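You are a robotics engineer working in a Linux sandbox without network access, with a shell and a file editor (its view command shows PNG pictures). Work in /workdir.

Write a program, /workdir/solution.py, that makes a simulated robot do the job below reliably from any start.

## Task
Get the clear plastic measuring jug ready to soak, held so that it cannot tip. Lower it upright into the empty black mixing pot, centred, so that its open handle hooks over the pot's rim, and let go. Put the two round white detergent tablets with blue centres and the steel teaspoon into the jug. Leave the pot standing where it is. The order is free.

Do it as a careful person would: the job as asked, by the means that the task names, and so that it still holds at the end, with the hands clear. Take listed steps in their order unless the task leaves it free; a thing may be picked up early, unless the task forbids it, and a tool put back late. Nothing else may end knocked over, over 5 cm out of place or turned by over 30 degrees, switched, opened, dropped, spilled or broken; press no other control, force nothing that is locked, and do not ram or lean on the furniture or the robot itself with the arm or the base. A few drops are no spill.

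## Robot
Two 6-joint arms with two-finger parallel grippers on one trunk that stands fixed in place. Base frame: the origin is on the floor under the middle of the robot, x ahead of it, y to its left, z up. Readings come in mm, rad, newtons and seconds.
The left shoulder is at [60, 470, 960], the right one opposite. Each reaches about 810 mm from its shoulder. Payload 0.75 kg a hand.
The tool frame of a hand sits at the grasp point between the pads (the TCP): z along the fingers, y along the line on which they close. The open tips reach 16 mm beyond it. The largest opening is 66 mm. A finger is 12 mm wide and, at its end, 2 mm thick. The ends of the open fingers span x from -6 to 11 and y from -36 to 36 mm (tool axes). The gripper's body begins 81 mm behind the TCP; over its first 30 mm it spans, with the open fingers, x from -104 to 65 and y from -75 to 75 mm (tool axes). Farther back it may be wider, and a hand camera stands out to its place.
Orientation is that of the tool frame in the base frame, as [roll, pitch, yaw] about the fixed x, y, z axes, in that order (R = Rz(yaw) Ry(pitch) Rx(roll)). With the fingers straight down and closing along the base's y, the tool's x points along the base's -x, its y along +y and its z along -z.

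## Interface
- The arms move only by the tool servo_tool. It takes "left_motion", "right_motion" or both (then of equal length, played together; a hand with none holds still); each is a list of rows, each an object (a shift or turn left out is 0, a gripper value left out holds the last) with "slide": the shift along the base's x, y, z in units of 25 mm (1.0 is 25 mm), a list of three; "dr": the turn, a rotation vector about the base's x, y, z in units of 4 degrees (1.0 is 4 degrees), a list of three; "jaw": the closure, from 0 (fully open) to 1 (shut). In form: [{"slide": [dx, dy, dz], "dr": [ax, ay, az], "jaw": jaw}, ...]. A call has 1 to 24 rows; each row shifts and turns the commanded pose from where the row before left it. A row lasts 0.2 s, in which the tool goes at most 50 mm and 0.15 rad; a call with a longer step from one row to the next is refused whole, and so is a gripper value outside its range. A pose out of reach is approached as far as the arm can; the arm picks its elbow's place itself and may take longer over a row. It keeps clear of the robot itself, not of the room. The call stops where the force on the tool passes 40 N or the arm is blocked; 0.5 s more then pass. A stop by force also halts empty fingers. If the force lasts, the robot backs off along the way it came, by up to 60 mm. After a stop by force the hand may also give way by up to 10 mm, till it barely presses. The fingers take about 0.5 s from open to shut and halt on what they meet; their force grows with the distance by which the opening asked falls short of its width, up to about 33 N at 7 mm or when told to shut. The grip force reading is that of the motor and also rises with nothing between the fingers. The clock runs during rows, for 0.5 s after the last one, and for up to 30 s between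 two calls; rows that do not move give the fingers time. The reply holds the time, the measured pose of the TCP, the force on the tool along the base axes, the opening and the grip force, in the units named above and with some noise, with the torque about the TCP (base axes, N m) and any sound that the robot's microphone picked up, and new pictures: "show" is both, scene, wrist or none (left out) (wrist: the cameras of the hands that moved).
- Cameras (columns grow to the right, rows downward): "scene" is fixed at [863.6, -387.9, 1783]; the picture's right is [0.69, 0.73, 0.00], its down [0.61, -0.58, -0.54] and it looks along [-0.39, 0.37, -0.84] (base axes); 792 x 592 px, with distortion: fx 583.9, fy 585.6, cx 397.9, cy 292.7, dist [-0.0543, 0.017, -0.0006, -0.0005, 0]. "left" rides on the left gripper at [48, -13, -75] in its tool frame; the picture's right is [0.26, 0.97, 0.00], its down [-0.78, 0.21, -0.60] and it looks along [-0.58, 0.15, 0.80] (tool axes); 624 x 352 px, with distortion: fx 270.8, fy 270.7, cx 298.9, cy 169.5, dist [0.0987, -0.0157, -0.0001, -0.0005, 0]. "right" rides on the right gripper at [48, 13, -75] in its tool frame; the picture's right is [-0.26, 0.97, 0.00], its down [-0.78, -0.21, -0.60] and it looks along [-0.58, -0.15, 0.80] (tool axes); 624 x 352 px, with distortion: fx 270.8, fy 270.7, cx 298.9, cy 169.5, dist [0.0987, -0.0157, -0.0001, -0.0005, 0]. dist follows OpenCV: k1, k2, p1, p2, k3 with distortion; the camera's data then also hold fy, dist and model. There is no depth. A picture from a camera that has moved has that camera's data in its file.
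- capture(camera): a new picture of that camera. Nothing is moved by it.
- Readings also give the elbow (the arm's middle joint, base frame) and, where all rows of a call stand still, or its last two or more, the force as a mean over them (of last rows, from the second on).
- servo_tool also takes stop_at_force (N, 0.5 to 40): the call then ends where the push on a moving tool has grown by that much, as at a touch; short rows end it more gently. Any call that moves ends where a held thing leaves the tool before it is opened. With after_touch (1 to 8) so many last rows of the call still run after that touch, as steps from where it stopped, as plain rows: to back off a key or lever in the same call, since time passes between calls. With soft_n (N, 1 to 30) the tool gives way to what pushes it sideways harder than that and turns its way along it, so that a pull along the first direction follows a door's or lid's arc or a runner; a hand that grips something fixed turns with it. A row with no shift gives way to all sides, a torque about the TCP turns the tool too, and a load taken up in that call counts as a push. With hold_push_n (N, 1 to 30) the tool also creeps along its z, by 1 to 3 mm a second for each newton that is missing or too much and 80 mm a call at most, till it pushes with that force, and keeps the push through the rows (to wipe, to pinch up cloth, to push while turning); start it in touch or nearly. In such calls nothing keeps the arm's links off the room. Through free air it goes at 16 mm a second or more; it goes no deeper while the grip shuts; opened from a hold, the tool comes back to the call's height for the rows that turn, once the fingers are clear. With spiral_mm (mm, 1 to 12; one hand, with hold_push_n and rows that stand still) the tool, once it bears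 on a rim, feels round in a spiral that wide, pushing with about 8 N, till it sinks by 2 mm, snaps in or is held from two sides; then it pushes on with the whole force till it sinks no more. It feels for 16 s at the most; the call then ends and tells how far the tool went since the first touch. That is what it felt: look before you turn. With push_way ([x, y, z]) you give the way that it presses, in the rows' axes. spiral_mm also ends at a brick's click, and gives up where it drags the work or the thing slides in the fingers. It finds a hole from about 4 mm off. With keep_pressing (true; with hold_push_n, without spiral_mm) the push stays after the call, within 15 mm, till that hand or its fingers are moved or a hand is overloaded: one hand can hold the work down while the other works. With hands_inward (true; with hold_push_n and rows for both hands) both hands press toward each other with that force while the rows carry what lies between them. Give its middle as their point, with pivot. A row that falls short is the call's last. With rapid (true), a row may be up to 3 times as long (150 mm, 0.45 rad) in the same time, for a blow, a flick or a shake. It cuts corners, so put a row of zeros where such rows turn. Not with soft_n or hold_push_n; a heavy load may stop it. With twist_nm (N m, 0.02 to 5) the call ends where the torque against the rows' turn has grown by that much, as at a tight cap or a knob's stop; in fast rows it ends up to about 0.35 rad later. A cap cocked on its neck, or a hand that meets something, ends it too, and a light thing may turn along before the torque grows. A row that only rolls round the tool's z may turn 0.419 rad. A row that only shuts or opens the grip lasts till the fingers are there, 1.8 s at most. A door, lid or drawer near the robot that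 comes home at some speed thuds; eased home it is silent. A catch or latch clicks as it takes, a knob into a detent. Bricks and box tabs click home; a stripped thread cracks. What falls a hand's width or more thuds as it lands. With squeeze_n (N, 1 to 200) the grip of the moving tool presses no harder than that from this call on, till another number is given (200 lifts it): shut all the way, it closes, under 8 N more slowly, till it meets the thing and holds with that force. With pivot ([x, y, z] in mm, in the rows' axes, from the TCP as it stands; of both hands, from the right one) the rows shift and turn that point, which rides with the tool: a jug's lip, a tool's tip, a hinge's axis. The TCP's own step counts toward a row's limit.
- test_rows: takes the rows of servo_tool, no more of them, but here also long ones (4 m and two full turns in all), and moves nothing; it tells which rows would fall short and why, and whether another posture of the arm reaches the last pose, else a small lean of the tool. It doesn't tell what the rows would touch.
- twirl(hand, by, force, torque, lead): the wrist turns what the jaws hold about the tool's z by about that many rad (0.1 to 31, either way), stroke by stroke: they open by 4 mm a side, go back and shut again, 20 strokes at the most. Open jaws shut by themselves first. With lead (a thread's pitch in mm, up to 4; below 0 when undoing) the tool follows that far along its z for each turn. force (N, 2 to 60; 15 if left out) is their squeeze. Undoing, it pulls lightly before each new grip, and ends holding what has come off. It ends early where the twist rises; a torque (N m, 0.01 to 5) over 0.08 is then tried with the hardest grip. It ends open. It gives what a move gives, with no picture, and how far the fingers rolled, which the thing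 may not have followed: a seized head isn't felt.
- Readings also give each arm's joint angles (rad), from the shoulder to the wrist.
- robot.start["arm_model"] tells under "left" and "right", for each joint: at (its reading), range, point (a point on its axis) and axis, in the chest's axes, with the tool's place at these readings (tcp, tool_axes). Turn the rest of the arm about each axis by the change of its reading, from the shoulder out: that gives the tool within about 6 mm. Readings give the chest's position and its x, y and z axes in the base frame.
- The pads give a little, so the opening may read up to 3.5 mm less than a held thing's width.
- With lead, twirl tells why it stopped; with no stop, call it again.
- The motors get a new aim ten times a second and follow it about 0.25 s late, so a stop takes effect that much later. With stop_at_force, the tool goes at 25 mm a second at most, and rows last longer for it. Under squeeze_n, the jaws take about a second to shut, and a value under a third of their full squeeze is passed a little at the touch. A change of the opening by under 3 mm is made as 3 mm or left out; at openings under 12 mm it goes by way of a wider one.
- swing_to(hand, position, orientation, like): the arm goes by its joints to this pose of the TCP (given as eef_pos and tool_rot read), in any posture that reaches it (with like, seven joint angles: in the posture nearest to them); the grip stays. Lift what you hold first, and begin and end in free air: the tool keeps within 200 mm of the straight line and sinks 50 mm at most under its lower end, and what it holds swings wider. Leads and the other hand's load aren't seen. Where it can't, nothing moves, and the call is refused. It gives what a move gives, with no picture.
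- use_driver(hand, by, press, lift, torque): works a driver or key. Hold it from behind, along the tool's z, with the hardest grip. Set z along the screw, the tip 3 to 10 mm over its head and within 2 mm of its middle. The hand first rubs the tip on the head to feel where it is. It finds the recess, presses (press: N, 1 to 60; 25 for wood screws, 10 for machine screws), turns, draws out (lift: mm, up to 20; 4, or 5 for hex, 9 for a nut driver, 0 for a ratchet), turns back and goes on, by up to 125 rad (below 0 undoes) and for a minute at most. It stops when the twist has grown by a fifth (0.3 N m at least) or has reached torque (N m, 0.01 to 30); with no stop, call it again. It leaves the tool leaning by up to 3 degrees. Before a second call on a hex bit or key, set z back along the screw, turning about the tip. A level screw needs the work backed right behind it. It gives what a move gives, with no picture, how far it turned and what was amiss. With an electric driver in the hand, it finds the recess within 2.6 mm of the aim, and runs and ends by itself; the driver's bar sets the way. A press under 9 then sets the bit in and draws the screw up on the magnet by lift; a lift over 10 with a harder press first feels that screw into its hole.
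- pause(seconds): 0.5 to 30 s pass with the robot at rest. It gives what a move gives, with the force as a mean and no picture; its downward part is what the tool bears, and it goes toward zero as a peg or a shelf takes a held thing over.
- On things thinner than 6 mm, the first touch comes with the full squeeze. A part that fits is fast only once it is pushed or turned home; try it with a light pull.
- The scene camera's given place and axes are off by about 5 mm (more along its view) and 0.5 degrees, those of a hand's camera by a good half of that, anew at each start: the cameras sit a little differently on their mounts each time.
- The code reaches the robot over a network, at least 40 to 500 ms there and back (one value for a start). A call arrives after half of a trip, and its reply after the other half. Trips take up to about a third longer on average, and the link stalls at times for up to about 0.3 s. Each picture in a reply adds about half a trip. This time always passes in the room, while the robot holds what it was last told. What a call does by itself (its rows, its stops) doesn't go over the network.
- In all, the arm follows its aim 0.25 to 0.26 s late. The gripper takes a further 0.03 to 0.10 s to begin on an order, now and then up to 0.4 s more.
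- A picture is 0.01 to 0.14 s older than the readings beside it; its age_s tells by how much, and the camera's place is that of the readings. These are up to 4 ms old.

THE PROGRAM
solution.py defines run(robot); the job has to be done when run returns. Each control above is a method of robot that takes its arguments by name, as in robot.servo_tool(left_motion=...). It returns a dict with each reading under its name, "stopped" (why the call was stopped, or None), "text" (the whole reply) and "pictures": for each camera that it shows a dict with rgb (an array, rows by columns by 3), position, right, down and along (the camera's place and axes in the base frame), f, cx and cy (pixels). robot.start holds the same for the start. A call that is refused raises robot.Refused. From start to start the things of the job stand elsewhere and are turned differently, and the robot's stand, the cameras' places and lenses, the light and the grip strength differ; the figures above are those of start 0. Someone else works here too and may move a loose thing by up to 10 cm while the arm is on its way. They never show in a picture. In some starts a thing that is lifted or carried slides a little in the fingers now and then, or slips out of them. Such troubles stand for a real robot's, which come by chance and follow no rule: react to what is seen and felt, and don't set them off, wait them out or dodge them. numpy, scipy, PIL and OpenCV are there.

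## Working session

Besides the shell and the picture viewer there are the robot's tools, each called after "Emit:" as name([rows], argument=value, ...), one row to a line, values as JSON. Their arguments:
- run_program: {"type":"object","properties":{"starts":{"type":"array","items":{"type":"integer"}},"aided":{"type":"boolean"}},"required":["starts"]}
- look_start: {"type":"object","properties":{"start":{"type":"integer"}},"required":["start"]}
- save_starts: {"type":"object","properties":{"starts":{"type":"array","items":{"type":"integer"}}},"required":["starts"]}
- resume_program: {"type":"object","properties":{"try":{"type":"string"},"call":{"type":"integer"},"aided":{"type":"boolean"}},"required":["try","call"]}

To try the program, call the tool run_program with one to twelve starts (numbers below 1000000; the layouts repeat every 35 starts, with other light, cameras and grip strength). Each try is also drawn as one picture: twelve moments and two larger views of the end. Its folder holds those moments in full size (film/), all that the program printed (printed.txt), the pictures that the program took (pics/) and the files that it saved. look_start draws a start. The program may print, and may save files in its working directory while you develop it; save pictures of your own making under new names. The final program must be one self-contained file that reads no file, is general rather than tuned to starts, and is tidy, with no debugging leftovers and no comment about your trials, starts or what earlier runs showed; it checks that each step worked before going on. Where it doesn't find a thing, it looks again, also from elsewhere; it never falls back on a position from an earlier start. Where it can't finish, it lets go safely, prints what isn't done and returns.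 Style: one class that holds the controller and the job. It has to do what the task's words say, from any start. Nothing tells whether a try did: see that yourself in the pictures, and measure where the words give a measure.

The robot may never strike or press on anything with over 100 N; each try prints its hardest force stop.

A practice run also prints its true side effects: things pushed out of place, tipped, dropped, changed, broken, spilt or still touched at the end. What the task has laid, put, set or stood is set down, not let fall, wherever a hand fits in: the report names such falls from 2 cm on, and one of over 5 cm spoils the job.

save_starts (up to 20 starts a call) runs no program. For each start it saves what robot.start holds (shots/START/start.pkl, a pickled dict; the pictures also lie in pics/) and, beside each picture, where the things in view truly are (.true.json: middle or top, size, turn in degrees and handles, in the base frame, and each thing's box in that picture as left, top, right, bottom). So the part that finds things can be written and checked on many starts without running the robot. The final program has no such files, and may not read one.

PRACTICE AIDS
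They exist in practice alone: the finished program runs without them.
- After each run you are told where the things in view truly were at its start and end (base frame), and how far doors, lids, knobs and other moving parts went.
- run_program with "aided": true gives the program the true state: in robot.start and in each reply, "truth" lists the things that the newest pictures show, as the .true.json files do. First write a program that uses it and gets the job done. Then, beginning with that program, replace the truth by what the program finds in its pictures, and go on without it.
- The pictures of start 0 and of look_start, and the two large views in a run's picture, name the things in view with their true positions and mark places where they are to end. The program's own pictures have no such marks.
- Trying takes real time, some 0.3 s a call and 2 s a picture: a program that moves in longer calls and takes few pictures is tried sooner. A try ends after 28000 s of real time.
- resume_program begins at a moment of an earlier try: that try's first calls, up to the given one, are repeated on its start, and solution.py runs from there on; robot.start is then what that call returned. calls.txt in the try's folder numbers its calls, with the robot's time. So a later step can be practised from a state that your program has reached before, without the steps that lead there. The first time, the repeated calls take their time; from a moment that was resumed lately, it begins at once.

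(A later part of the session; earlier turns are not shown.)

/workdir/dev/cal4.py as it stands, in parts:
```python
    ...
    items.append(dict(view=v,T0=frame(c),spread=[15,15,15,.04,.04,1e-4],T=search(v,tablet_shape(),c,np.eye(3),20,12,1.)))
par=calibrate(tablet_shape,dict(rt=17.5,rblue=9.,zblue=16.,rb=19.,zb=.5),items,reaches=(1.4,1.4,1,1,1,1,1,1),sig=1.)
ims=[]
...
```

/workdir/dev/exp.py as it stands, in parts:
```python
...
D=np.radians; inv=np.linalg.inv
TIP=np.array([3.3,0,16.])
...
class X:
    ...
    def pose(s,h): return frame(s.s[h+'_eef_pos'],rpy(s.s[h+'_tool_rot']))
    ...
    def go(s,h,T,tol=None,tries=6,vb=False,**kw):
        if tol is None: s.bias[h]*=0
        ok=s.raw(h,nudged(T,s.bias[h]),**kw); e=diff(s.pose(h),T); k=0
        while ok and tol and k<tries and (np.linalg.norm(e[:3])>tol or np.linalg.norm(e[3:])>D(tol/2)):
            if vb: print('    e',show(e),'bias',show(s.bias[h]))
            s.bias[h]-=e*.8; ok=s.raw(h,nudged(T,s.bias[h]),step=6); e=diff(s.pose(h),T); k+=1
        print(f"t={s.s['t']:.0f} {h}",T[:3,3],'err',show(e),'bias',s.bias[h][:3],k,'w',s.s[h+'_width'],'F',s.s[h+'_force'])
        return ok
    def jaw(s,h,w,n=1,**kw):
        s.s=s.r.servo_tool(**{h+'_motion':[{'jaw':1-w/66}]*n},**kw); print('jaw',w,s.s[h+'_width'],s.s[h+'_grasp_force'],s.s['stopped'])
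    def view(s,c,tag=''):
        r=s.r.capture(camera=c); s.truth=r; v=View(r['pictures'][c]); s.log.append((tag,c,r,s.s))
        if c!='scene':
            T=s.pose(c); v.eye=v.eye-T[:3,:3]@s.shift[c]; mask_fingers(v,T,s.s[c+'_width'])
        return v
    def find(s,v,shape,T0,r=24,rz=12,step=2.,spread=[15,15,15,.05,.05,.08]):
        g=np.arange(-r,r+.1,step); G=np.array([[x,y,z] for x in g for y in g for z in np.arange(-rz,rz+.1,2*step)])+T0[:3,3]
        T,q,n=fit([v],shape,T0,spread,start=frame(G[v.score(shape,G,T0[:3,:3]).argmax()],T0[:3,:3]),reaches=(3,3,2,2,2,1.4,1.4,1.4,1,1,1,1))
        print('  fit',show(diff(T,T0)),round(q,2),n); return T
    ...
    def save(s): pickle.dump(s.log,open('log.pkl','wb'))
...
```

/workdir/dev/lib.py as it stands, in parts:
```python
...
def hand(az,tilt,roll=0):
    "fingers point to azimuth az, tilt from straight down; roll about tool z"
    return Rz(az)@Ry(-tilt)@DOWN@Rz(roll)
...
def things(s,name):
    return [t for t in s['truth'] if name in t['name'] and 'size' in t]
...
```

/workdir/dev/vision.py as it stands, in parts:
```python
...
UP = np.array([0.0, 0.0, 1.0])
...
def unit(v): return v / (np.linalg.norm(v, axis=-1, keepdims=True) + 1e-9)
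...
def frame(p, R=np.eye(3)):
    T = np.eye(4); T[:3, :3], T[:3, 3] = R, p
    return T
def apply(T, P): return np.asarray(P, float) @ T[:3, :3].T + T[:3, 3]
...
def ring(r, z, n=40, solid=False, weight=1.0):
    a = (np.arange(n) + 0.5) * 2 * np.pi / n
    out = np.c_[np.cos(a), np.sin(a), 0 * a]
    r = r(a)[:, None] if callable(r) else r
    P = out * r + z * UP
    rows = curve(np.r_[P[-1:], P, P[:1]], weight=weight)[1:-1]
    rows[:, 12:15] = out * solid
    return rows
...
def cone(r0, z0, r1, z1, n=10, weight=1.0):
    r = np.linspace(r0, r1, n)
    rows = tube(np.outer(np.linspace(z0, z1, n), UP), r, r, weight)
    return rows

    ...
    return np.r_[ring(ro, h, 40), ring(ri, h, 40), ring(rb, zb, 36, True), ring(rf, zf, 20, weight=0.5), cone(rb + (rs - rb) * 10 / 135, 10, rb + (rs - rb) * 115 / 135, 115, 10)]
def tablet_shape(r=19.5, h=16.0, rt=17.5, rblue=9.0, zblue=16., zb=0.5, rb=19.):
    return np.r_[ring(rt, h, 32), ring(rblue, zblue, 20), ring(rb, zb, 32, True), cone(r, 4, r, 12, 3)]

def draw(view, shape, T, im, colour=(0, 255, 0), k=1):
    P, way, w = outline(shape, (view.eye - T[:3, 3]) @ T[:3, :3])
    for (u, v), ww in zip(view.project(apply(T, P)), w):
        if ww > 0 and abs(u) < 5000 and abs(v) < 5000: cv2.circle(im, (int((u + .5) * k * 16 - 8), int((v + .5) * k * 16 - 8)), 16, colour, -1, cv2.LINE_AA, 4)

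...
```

View /workdir/dev/m1.png

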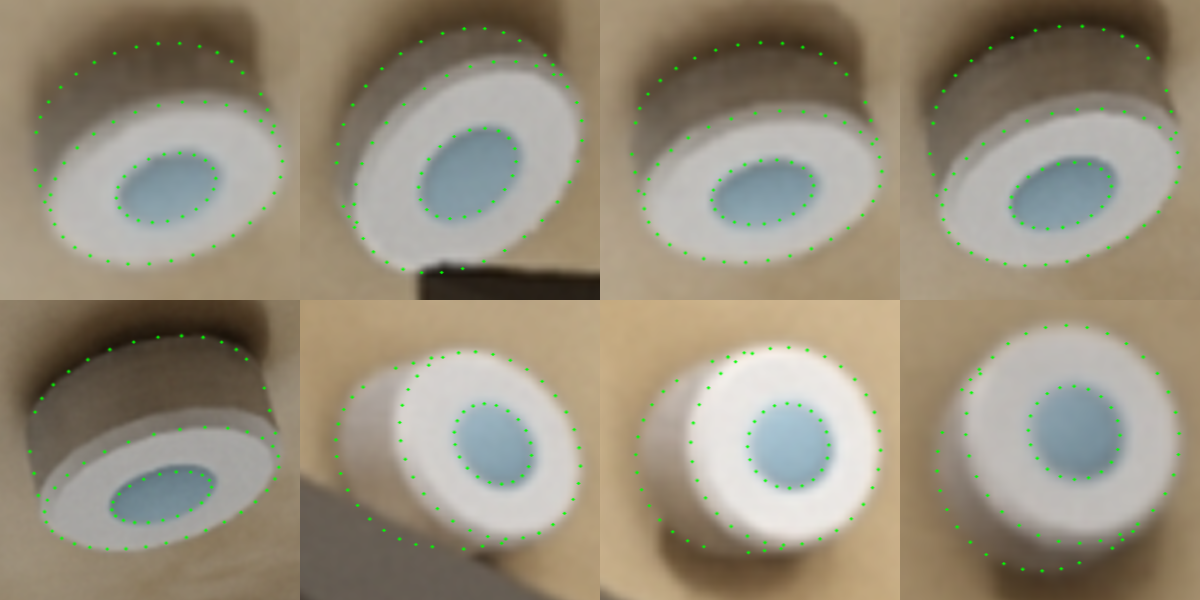

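```bash
cd /workdir/dev; python3 - <<'E'
s=open('vision.py').read()
i=s.index('def tablet_shape'); j=s.index('def draw')
s=s[:i]+'''def tablet_shape(r=19.5, h=16.0, rt=17.5, rblue=8.8, zblue=16.2, zb=1.5, rb=19., zs=14.):
    edge = ring(r, zs, 32, True)
    edge[:, 12:15] = unit(edge[:, 12:15] + 1.2 * UP)
    return np.r_[ring(rt, h, 32), edge, ring(rblue, zblue, 24), ring(rb, zb, 32, True, 0.6), cone(r, 5, r, 11, 3)]

'''+s[j:]
open('vision.py','w').write(s)
s=open('cal4.py').read().replace("dict(rt=17.5,rblue=9.,zblue=16.,rb=19.,zb=.5)","dict(rt=17.5,rblue=8.8,zblue=16.2,rb=19.,zb=1.5,zs=14.)")
open('cal4.py','w').write(s)
E
python3 cal4.py; cd ..; cat > solution.py <<'E'
import sys
sys.path.insert(0,'/workdir/dev')
from exp import *
def tip(p,R): return frame(np.array(p,float)-R@TIP,R)
def run(robot):
    b=X(robot,dict(left=np.array([.3,.9,2.2]),right=np.array([1.2,2.2,-3.9]))); h='right'
    jug=np.array([362,10,1026.])
    for k,c in enumerate(([519,-119,860],[643,-92,860])):
        R=hand(D(35),D(15 if k==0 else 33)); T=frame(c)
        b.jaw(h,66)
        b.go(h,tip(T[:3,3]+[0,0,130]-R[:,2]*30,R)); b.go(h,tip(T[:3,3]+[0,0,30]-R[:,2]*30,R))
        T=b.find(b.view(h),tablet_shape(),T,16,12,1.,[15,15,15,.04,.04,1e-4])
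        b.go(h,tip(T[:3,3]+[0,0,28],R),tol=2.5,step=10)
        T=b.find(b.view(h),tablet_shape(),T,5,4,1.,[15,15,15,.04,.04,1e-4])
        b.go(h,tip(T[:3,3]+[0,0,8],R),tol=1.5,step=5)
        T=b.find(b.view(h),tablet_shape(),T,5,4,1.,[15,15,15,.04,.04,1e-4])
        b.jaw(h,0,squeeze_n=15); b.view(h)
        b.go(h,tip(T[:3,3]+[0,0,190],R)); b.view(h)
        R=hand(D(58),D(12)); p=jug+[0,0,35]
        def where():
            b.view('scene'); ts=things(b.truth,'tablet'); t=min(ts,key=lambda t:np.linalg.norm(np.array(t['centre'][:2])-jug[:2])+(t['centre'][2]<900)*50)
            j=things(b.truth,'jug')[0]; print('  tablet',t['centre'],t['tilt'],'jug',j['centre'],j['tilt'],'tip',apply(b.pose(h),TIP)); return np.array(t['centre'])
        b.go(h,tip(p+[0,0,20],R),tol=3); c=where()
        off=apply(b.pose(h),TIP)-c
        for z in ((0,) if k==0 else (20,-20,-50,-65,-75,-85)):
            b.go(h,tip(jug+off+[0,0,z],R),tol=2,step=8,tries=2); where()
        b.view(h)
        b.jaw(h,46); where(); b.view(h)
        b.go(h,tip(jug+off+[0,0,60],R),step=12)
    print(things(b.truth,'tablet'))
    b.save()
E
```

```text
{'rt': 19.43, 'rblue': 8.08, 'zblue': 17.42, 'rb': 18.88, 'zb': 2.55, 'zs': 15.54} q 0.813
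[ 5.51 -2.66 -1.54] [-0.39 -0.36  0.  ] 0.78
[ 3.21 -4.6  -1.09] [-0.52 -0.35  0.  ] 0.81
[0.88 0.1  1.58] [-0.48 -0.73  0.  ] 0.79
[-4.63  2.79  2.13] [-0.63 -1.77  0.  ] 0.81
[-6.92  5.66  2.01] [-0.69 -2.71  0.  ] 0.81
[  1.96  11.38 -16.68] [0.1  0.28 0.  ] 0.81
[ -7.91  11.12 -12.1 ] [0.47 0.38 0.  ] 0.82
[ -2.77  14.93 -11.24] [0.28 0.4  0.  ] 0.84
[-2.42 13.48 -8.79] [0.53 0.64 0.  ] 0.84
```

Emit:
resume_program(try="runs/005_start0", call=88, aided=true)

```text
start 0: the program ran to its end; ended at 237 s after 89 calls; force stops 3, the hardest at 43 N; side effects: water jug tipped; mixing pot tipped; mixing pot was pushed out of place; picture: runs/008_start0/film.png
truly, at the start (base frame, mm): measuring jug middle [549.0, 142.0, 932.0], turned -129.0 degrees; mixing pot middle [358.0, 16.0, 927.0], turned 127.0 degrees; detergent tablet middle [643.0, -92.0, 868.0], turned 45.0 degrees; detergent tablet middle [519.0, -119.0, 868.0], turned -168.0 degrees; teaspoon middle [635.0, -246.0, 867.0], turned 149.0 degrees
truly, at the end (base frame, mm): measuring jug middle [497.0, -141.0, 924.0], turned -126.0 degrees; mixing pot middle [484.0, -111.0, 931.0], turned -125.0 degrees; detergent tablet middle [657.0, -74.0, 868.0], turned 31.0 degrees; detergent tablet middle [462.0, -94.0, 893.0], turned -126.0 degrees; teaspoon middle [664.0, -322.0, 867.0], turned 147.0 degrees; front right carcass screw middle [756.0, 91.0, 1023.0], slid to 0.0 (shut -1.0, open 23.0)
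truly, parts that move: front right carcass screw slides from -1 (shut) to 23 (open) mm: 0 at the start, 0 to 0 on the way, 0 at the end; back right carcass screw slides from -1 (shut) to 23 (open) mm: 0 at the start, 0 to 0 on the way, 0 at the end; vice jaw slides from -2 (shut) to 55 (open) mm: -2 at the start, -2 to -2 on the way, -2 at the end; vice handle turns from 0 (shut) to 4900 (open) degrees: 0 at the start, 0 to 0 on the way, 0 at the end; sealant gun rod slides from -1 (shut) to 70 (open) mm: -0 at the start, -0 to -0 on the way, -0 at the end
w 65.9 F [6.6, 3.9, 1.6]
  fit [ 1.9 -5.9 -1.2 -0.   1.2  0. ] 0.18 89.8
jaw 0 0.0 20.2 None
t=187 right [ 640.9 -110.3 1044.1] err [  0.9   2.1 -56.1   0.5  -1.2  -0.1] bias [-0.  0. -0.] 0 w 0.0 F [-20.5, -13.3, -4.1]
t=199 right [ 361.9    9.9 1097.3] err [ -2.1  -2.7 -25.2   0.1  -0.1  -0.2] bias [  0.7   2.9 156.3] 6 w 0.0 F [1.7, 3.0, 0.2]
  tablet [415.0, -67.0, 892.0] 91 jug [445.0, -117.0, 924.0] 85 tip [ 359.9    7.3 1055.8]
t=203 right [ 306.8   84.2 1226.1] err [  49.2  -78.5 -143.9    0.6   -0.4   -0.2] bias [-81.8 127.6 397.2] 2 w 0.0 F [-3.1, -6.2, -0.7]
  tablet [415.0, -67.0, 892.0] 91 jug [445.0, -117.0, 924.0] 85 tip [ 356.2    6.  1065.9]
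t=210 right [ 306.8   84.2 1186.1] err [  37.9  -65.6 -109.6    1.    -0.7    0.2] bias [-152.7  240.9  613.5] 2 w 0.0 F [-1.5, -3.9, 1.4]
  tablet [415.0, -67.0, 892.0] 91 jug [445.0, -117.0, 924.0] 85 tip [ 345.    19.  1060.2]
t=215 right [ 306.8   84.2 1156.1] err [ 28.7 -53.6 -88.4   1.2  -0.7   0.2] bias [-207.2  332.9  787.5] 2 w 0.0 F [-3.2, -7.4, -0.6]
  tablet [415.0, -67.0, 892.0] 91 jug [445.0, -117.0, 924.0] 85 tip [ 335.7   31.  1051.4]
t=220 right [ 306.8   84.2 1141.1] err [ 24.4 -49.3 -76.3   1.3  -0.8   0.2] bias [-251.3  413.2  934.5] 2 w 0.0 F [-1.1, -4.8, 0.1]
  tablet [415.0, -67.0, 892.0] 91 jug [445.0, -117.0, 924.0] 85 tip [ 331.5   35.3 1048.5]
t=224 right [ 306.8   84.2 1131.1] err [ 20.9 -46.9 -65.8   1.4  -1.    0.3] bias [-289.3  486.8 1064.3] 2 w 0.0 F [-3.3, -5.2, 0.4]
  tablet [415.0, -67.0, 892.0] 91 jug [445.0, -117.0, 924.0] 85 tip [ 328.    37.8 1049. ]
t=229 right [ 306.8   84.2 1121.1] err [ 15.4 -43.4 -57.3   1.3  -0.9  -0.2] bias [-318.2  555.9 1178.7] 2 w 0.0 F [-2.0, -5.9, 0.2]
  tablet [415.0, -67.0, 892.0] 91 jug [445.0, -117.0, 924.0] 85 tip [ 322.5   41.3 1047.5]
jaw 46 46.1 0.0 None
  tablet [415.0, -67.0, 892.0] 91 jug [445.0, -117.0, 924.0] 85 tip [ 322.3   41.8 1047.4]
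STOP stopped in row 20 (right hand): the force on the tool passed its limit at 43 N (the readings are from after the stop); the commanded pose is now the measured one
t=237 right [ 306.8   84.2 1266.1] err [  69.2 -126.3 -338.9    6.2   -5.8    2.6] bias [-0.  0.  0.] 0 w 46.1 F [-9.2, -12.9, -4.2]
[{'name': 'detergent tablet', 'centre': [657.0, -74.0, 868.0], 'size': [39.0, 39.0, 16.0], 'yaw': 31.0, 'tilt': 0, 'foot_top_z': [860.0, 876.0]}, {'name': 'detergent tablet', 'centre': [415.0, -67.0, 892.0], 'size': [39.0, 39.0, 16.0], 'yaw': -135.0, 'tilt': 91, 'foot_top_z': [871.0, 913.0]}]
```

```bash
cd /workdir; ls; ls dev runs; cat dev/lib.py; cat dev/exp.py; cat solution.py
```

```text
dev
pics
runs
shots
solution.py
start0
dev:
__pycache__
an1.py
cal1.py
cal2.py
cal3.py
cal4.py
calib.py
crop.py
exp.py
lib.py
m1.png
m2.png
mont.py
pnp0.py
summ.py
tile.py
vision.py

runs:
003_start0
004_start0
005_start0
006_start0
007_start0
008_start0
import numpy as np, cv2, pickle, json
from scipy.spatial.transform import Rotation as Rot
def rv(v): return Rot.from_rotvec(np.asarray(v,float)).as_matrix()
def logR(R): return Rot.from_matrix(R).as_rotvec()
def rpy(a): return Rot.from_euler('xyz',a).as_matrix()
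def torpy(R): return Rot.from_matrix(R).as_euler('xyz')
def Rz(a): return rv([0,0,a])
def Ry(a): return rv([0,a,0])
def Rx(a): return rv([a,0,0])
DOWN=np.diag([-1.,1,-1])
def hand(az,tilt,roll=0):
    "fingers point to azimuth az, tilt from straight down; roll about tool z"
    return Rz(az)@Ry(-tilt)@DOWN@Rz(roll)
class Cam:
    def __init__(s,p):
        s.p=np.array(p['position'],float)
        R=np.array([p['right'],p['down'],p['along']],float).T
        u,_,vt=np.linalg.svd(R); s.R=u@vt
        s.K=np.array([[p['f'],0,p['cx']],[0,p.get('fy',p['f']),p['cy']],[0,0,1.]])
        s.d=np.array(p.get('dist',[0]*5),float); s.rgb=p.get('rgb')
    def proj(s,P):
        q=(np.asarray(P,float)-s.p)@s.R
        x=q[...,0]/q[...,2]; y=q[...,1]/q[...,2]; r=x*x+y*y
        k1,k2,p1,p2,k3=s.d; g=1+r*(k1+r*(k2+r*k3))
        return np.stack([s.K[0,0]*(x*g+2*p1*x*y+p2*(r+2*x*x))+s.K[0,2], s.K[1,1]*(y*g+p1*(r+2*y*y)+2*p2*x*y)+s.K[1,2]],-1)
    def ray(s,uv):
        n=cv2.undistortPoints(np.asarray(uv,float).reshape(-1,1,2),s.K,s.d).reshape(-1,2)
        return np.c_[n,np.ones(len(n))]@s.R.T
    def onz(s,uv,z):
        d=s.ray(uv); return s.p+d*((z-s.p[2])/d[:,2])[:,None]
class Bot:
    def __init__(s,robot):
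        s.r=robot; s.s=robot.start; s.log=[]
        s.cmd={h:s.pose(h) for h in('left','right')}
    def pose(s,h): return np.array(s.s[h+'_eef_pos'],float),rpy(s.s[h+'_tool_rot'])
    def rows(s,h,p,R,step=30,turn=.12,jaw=None):
        p0,R0=s.cmd[h]; d=np.array(p,float)-p0; w=logR(R@R0.T)
        n=max(1,int(np.ceil(max(np.linalg.norm(d)/step,np.linalg.norm(w)/turn))))
        row={'slide':list(d/n/25),'dr':list(np.degrees(w)/n/4)}
        if jaw is not None: row['jaw']=jaw
        return [dict(row) for _ in range(n)]
    def go(s,h,p,R,step=30,turn=.12,jaw=None,**kw):
        rows=s.rows(h,p,R,step,turn,jaw)
        for k in range(0,len(rows),24):
            s.s=s.r.servo_tool(**{h+'_motion':rows[k:k+24]},**kw)
            if s.s['stopped']: print('STOP',s.s['stopped']); s.cmd[h]=s.pose(h); return False
        s.cmd[h]=(np.array(p,float),R); s.rep(h); return True
    def rep(s,h,tag=''):
        p,R=s.pose(h); c,Rc=s.cmd[h]
        print(f"{tag} t={s.s['t']:.1f} {h} cmd",c.round(1),'err',(p-c).round(1),np.degrees(logR(R@Rc.T)).round(1),'F',s.s[h+'_force'],'w',s.s[h+'_width'],'q',s.s[h+'_joint angles'])
    def jaw(s,h,j,n=1,**kw):
        s.s=s.r.servo_tool(**{h+'_motion':[{'jaw':j}]*n},**kw); print('jaw',j,s.s[h+'_width'],s.s[h+'_grasp_force'],s.s['stopped'])
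    def cap(s,c,tag=''):
        r=s.r.capture(camera=c); s.log.append((tag,c,r)); return r
    def save(s,name): pickle.dump(s.log,open(name,'wb'))
SH={'left':np.array([60,470,960.]),'right':np.array([60,-470,960.])}
L1,L2,L3,OFF=305.9,300.,199.7,np.arctan2(60,300)
LIM=np.array([[-3.054,3.054],[-1.815,1.222],[.035,3.107],[-3.054,3.054],[-1.833,2.199],[-3.054,3.054]])
def ik(h,p,R):
    "six joints in right-arm sign convention, and wrist distance"
    w=np.asarray(p,float)-L3*R[:,2]-SH[h]; d=np.linalg.norm(w)
    q1=np.arctan2(w[1],w[0]); el=np.arctan2(np.hypot(w[0],w[1]),w[2])
    dd=min(d,L1+L2-1e-6)
    a=np.arccos((L1**2+dd**2-L2**2)/(2*L1*dd)); bend=np.pi-np.arccos((L1**2+L2**2-dd**2)/(2*L1*L2))
    q2=el-a-OFF; q3=bend+OFF
    M=(Rz(q1)@Ry(q2+q3)).T@R
    q4,q5,q6=Rot.from_matrix(M).as_euler('ZYZ')
    return np.array([q1,q2,q3,q4,q5,q6]),d
def things(s,name):
    return [t for t in s['truth'] if name in t['name'] and 'size' in t]
def jugaxis(t):
    a=np.radians(t['yaw']); return np.array(t['centre'][:2])-14*np.array([np.cos(a),np.sin(a)])
from vision import *
from lib import ik, LIM, SH, hand, things, jugaxis, rpy, Rz, Ry, Rx
import pickle
np.set_printoptions(precision=1,suppress=True,linewidth=200)
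D=np.radians; inv=np.linalg.inv
TIP=np.array([3.3,0,16.])
def diff(A,B): return np.r_[A[:3,3]-B[:3,3],turn_of(A[:3,:3]@B[:3,:3].T)]
def show(d): return np.r_[d[:3],np.degrees(d[3:])]
class X:
    def __init__(s,robot,shift=None):
        s.r=robot; s.s=robot.start; s.log=[]
        s.cmd={h:s.pose(h) for h in('left','right')}; s.bias={h:np.zeros(6) for h in s.cmd}
        s.shift=shift or {}
        if not shift:
          for h in s.cmd:
            v=View(s.s['pictures'][h]); T=s.pose(h); sh=finger_shape(s.s[h+'_width'])
            g=np.arange(-7,7.1,1.); G=apply(T,np.array([[x,y,z] for x in g for y in g for z in g]))
            F,q,_=fit([v],sh,T,[2.5]*3+[.004]*3,start=frame(G[v.score(sh,G,T[:3,:3]).argmax()],T[:3,:3]))
            s.shift[h]=(inv(T)@F)[:3,3]; print('mount',h,s.shift[h],q)
    def pose(s,h): return frame(s.s[h+'_eef_pos'],rpy(s.s[h+'_tool_rot']))
    def raw(s,h,T,step=30,rate=.12,rest=0,**kw):
        d=diff(T,s.cmd[h]); n=max(1,int(np.ceil(max(np.linalg.norm(d[:3])/step,np.linalg.norm(d[3:])/rate))))
        rows=[{'slide':list(d[:3]/n/25),'dr':list(np.degrees(d[3:])/n/4)}]*n+[{}]*rest
        for k in range(0,len(rows),24):
            s.s=s.r.servo_tool(**{h+'_motion':rows[k:k+24]},**kw)
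            if s.s['stopped']: print('STOP',s.s['stopped']); s.cmd[h]=s.pose(h); return False
        s.cmd[h]=T; return True
    def go(s,h,T,tol=None,tries=6,vb=False,**kw):
        if tol is None: s.bias[h]*=0
        ok=s.raw(h,nudged(T,s.bias[h]),**kw); e=diff(s.pose(h),T); k=0
        while ok and tol and k<tries and (np.linalg.norm(e[:3])>tol or np.linalg.norm(e[3:])>D(tol/2)):
            if vb: print('    e',show(e),'bias',show(s.bias[h]))
            s.bias[h]-=e*.8; ok=s.raw(h,nudged(T,s.bias[h]),step=6); e=diff(s.pose(h),T); k+=1
        print(f"t={s.s['t']:.0f} {h}",T[:3,3],'err',show(e),'bias',s.bias[h][:3],k,'w',s.s[h+'_width'],'F',s.s[h+'_force'])
        return ok
    def jaw(s,h,w,n=1,**kw):
        s.s=s.r.servo_tool(**{h+'_motion':[{'jaw':1-w/66}]*n},**kw); print('jaw',w,s.s[h+'_width'],s.s[h+'_grasp_force'],s.s['stopped'])
    def view(s,c,tag=''):
        r=s.r.capture(camera=c); s.truth=r; v=View(r['pictures'][c]); s.log.append((tag,c,r,s.s))
        if c!='scene':
            T=s.pose(c); v.eye=v.eye-T[:3,:3]@s.shift[c]; mask_fingers(v,T,s.s[c+'_width'])
        return v
    def find(s,v,shape,T0,r=24,rz=12,step=2.,spread=[15,15,15,.05,.05,.08]):
        g=np.arange(-r,r+.1,step); G=np.array([[x,y,z] for x in g for y in g for z in np.arange(-rz,rz+.1,2*step)])+T0[:3,3]
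        T,q,n=fit([v],shape,T0,spread,start=frame(G[v.score(shape,G,T0[:3,:3]).argmax()],T0[:3,:3]),reaches=(3,3,2,2,2,1.4,1.4,1.4,1,1,1,1))
        print('  fit',show(diff(T,T0)),round(q,2),n); return T
    def true(s,name,k=0,cam='scene'):
        s.view(cam,'truth'); t=things(s.truth,name)[k]; print('  TRUE',name,t['centre'],t['yaw'],t['tilt'],t['foot_top_z'],jugaxis(t) if name=='jug' else ''); return t
    def save(s): pickle.dump(s.log,open('log.pkl','wb'))
def rim_grasp(phi,side,tilt,depth=13.):
    """tool pose in the jug frame; camera on top"""
    lean=np.arctan2(9.7,145); n=np.array([np.cos(lean),0,-np.sin(lean)]); up=np.array([np.sin(lean),0,np.cos(lean)]); t=np.array([0,side,0.])
    z=t*np.sin(tilt)-up*np.cos(tilt); x=t*np.cos(tilt)+up*np.sin(tilt)
    half=0.5*(depth+4.7*np.sin(tilt))*np.tan(tilt+D(20))*.75
    p=np.array([58.5,0,145])-up*depth+t*half-n*half**2/116*.5
    R=np.c_[x,np.cross(z,x),z]
    return frame([0,0,0],Rz(phi))@frame(p-R@TIP,R)
import sys
sys.path.insert(0,'/workdir/dev')
from exp import *
def tip(p,R): return frame(np.array(p,float)-R@TIP,R)
def run(robot):
    b=X(robot,dict(left=np.array([.3,.9,2.2]),right=np.array([1.2,2.2,-3.9]))); h='right'
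    jug=np.array([362,10,1026.])
    for k,c in enumerate(([519,-119,860],[643,-92,860])):
        R=hand(D(35),D(15 if k==0 else 33)); T=frame(c)
        b.jaw(h,66)
        b.go(h,tip(T[:3,3]+[0,0,130]-R[:,2]*30,R)); b.go(h,tip(T[:3,3]+[0,0,30]-R[:,2]*30,R))
        T=b.find(b.view(h),tablet_shape(),T,16,12,1.,[15,15,15,.04,.04,1e-4])
        b.go(h,tip(T[:3,3]+[0,0,28],R),tol=2.5,step=10)
        T=b.find(b.view(h),tablet_shape(),T,5,4,1.,[15,15,15,.04,.04,1e-4])
        b.go(h,tip(T[:3,3]+[0,0,8],R),tol=1.5,step=5)
        T=b.find(b.view(h),tablet_shape(),T,5,4,1.,[15,15,15,.04,.04,1e-4])
        b.jaw(h,0,squeeze_n=15); b.view(h)
        b.go(h,tip(T[:3,3]+[0,0,190],R)); b.view(h)
        R=hand(D(58),D(12)); p=jug+[0,0,35]
        def where():
            b.view('scene'); ts=things(b.truth,'tablet'); t=min(ts,key=lambda t:np.linalg.norm(np.array(t['centre'][:2])-jug[:2])+(t['centre'][2]<900)*50)
            j=things(b.truth,'jug')[0]; print('  tablet',t['centre'],t['tilt'],'jug',j['centre'],j['tilt'],'tip',apply(b.pose(h),TIP)); return np.array(t['centre'])
        b.go(h,tip(p+[0,0,20],R),tol=3); c=where()
        off=apply(b.pose(h),TIP)-c
        for z in ((0,) if k==0 else (20,-20,-50,-65,-75,-85)):
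            b.go(h,tip(jug+off+[0,0,z],R),tol=2,step=8,tries=2); where()
        b.view(h)
        b.jaw(h,46); where(); b.view(h)
        b.go(h,tip(jug+off+[0,0,60],R),step=12)
    print(things(b.truth,'tablet'))
    b.save()
```

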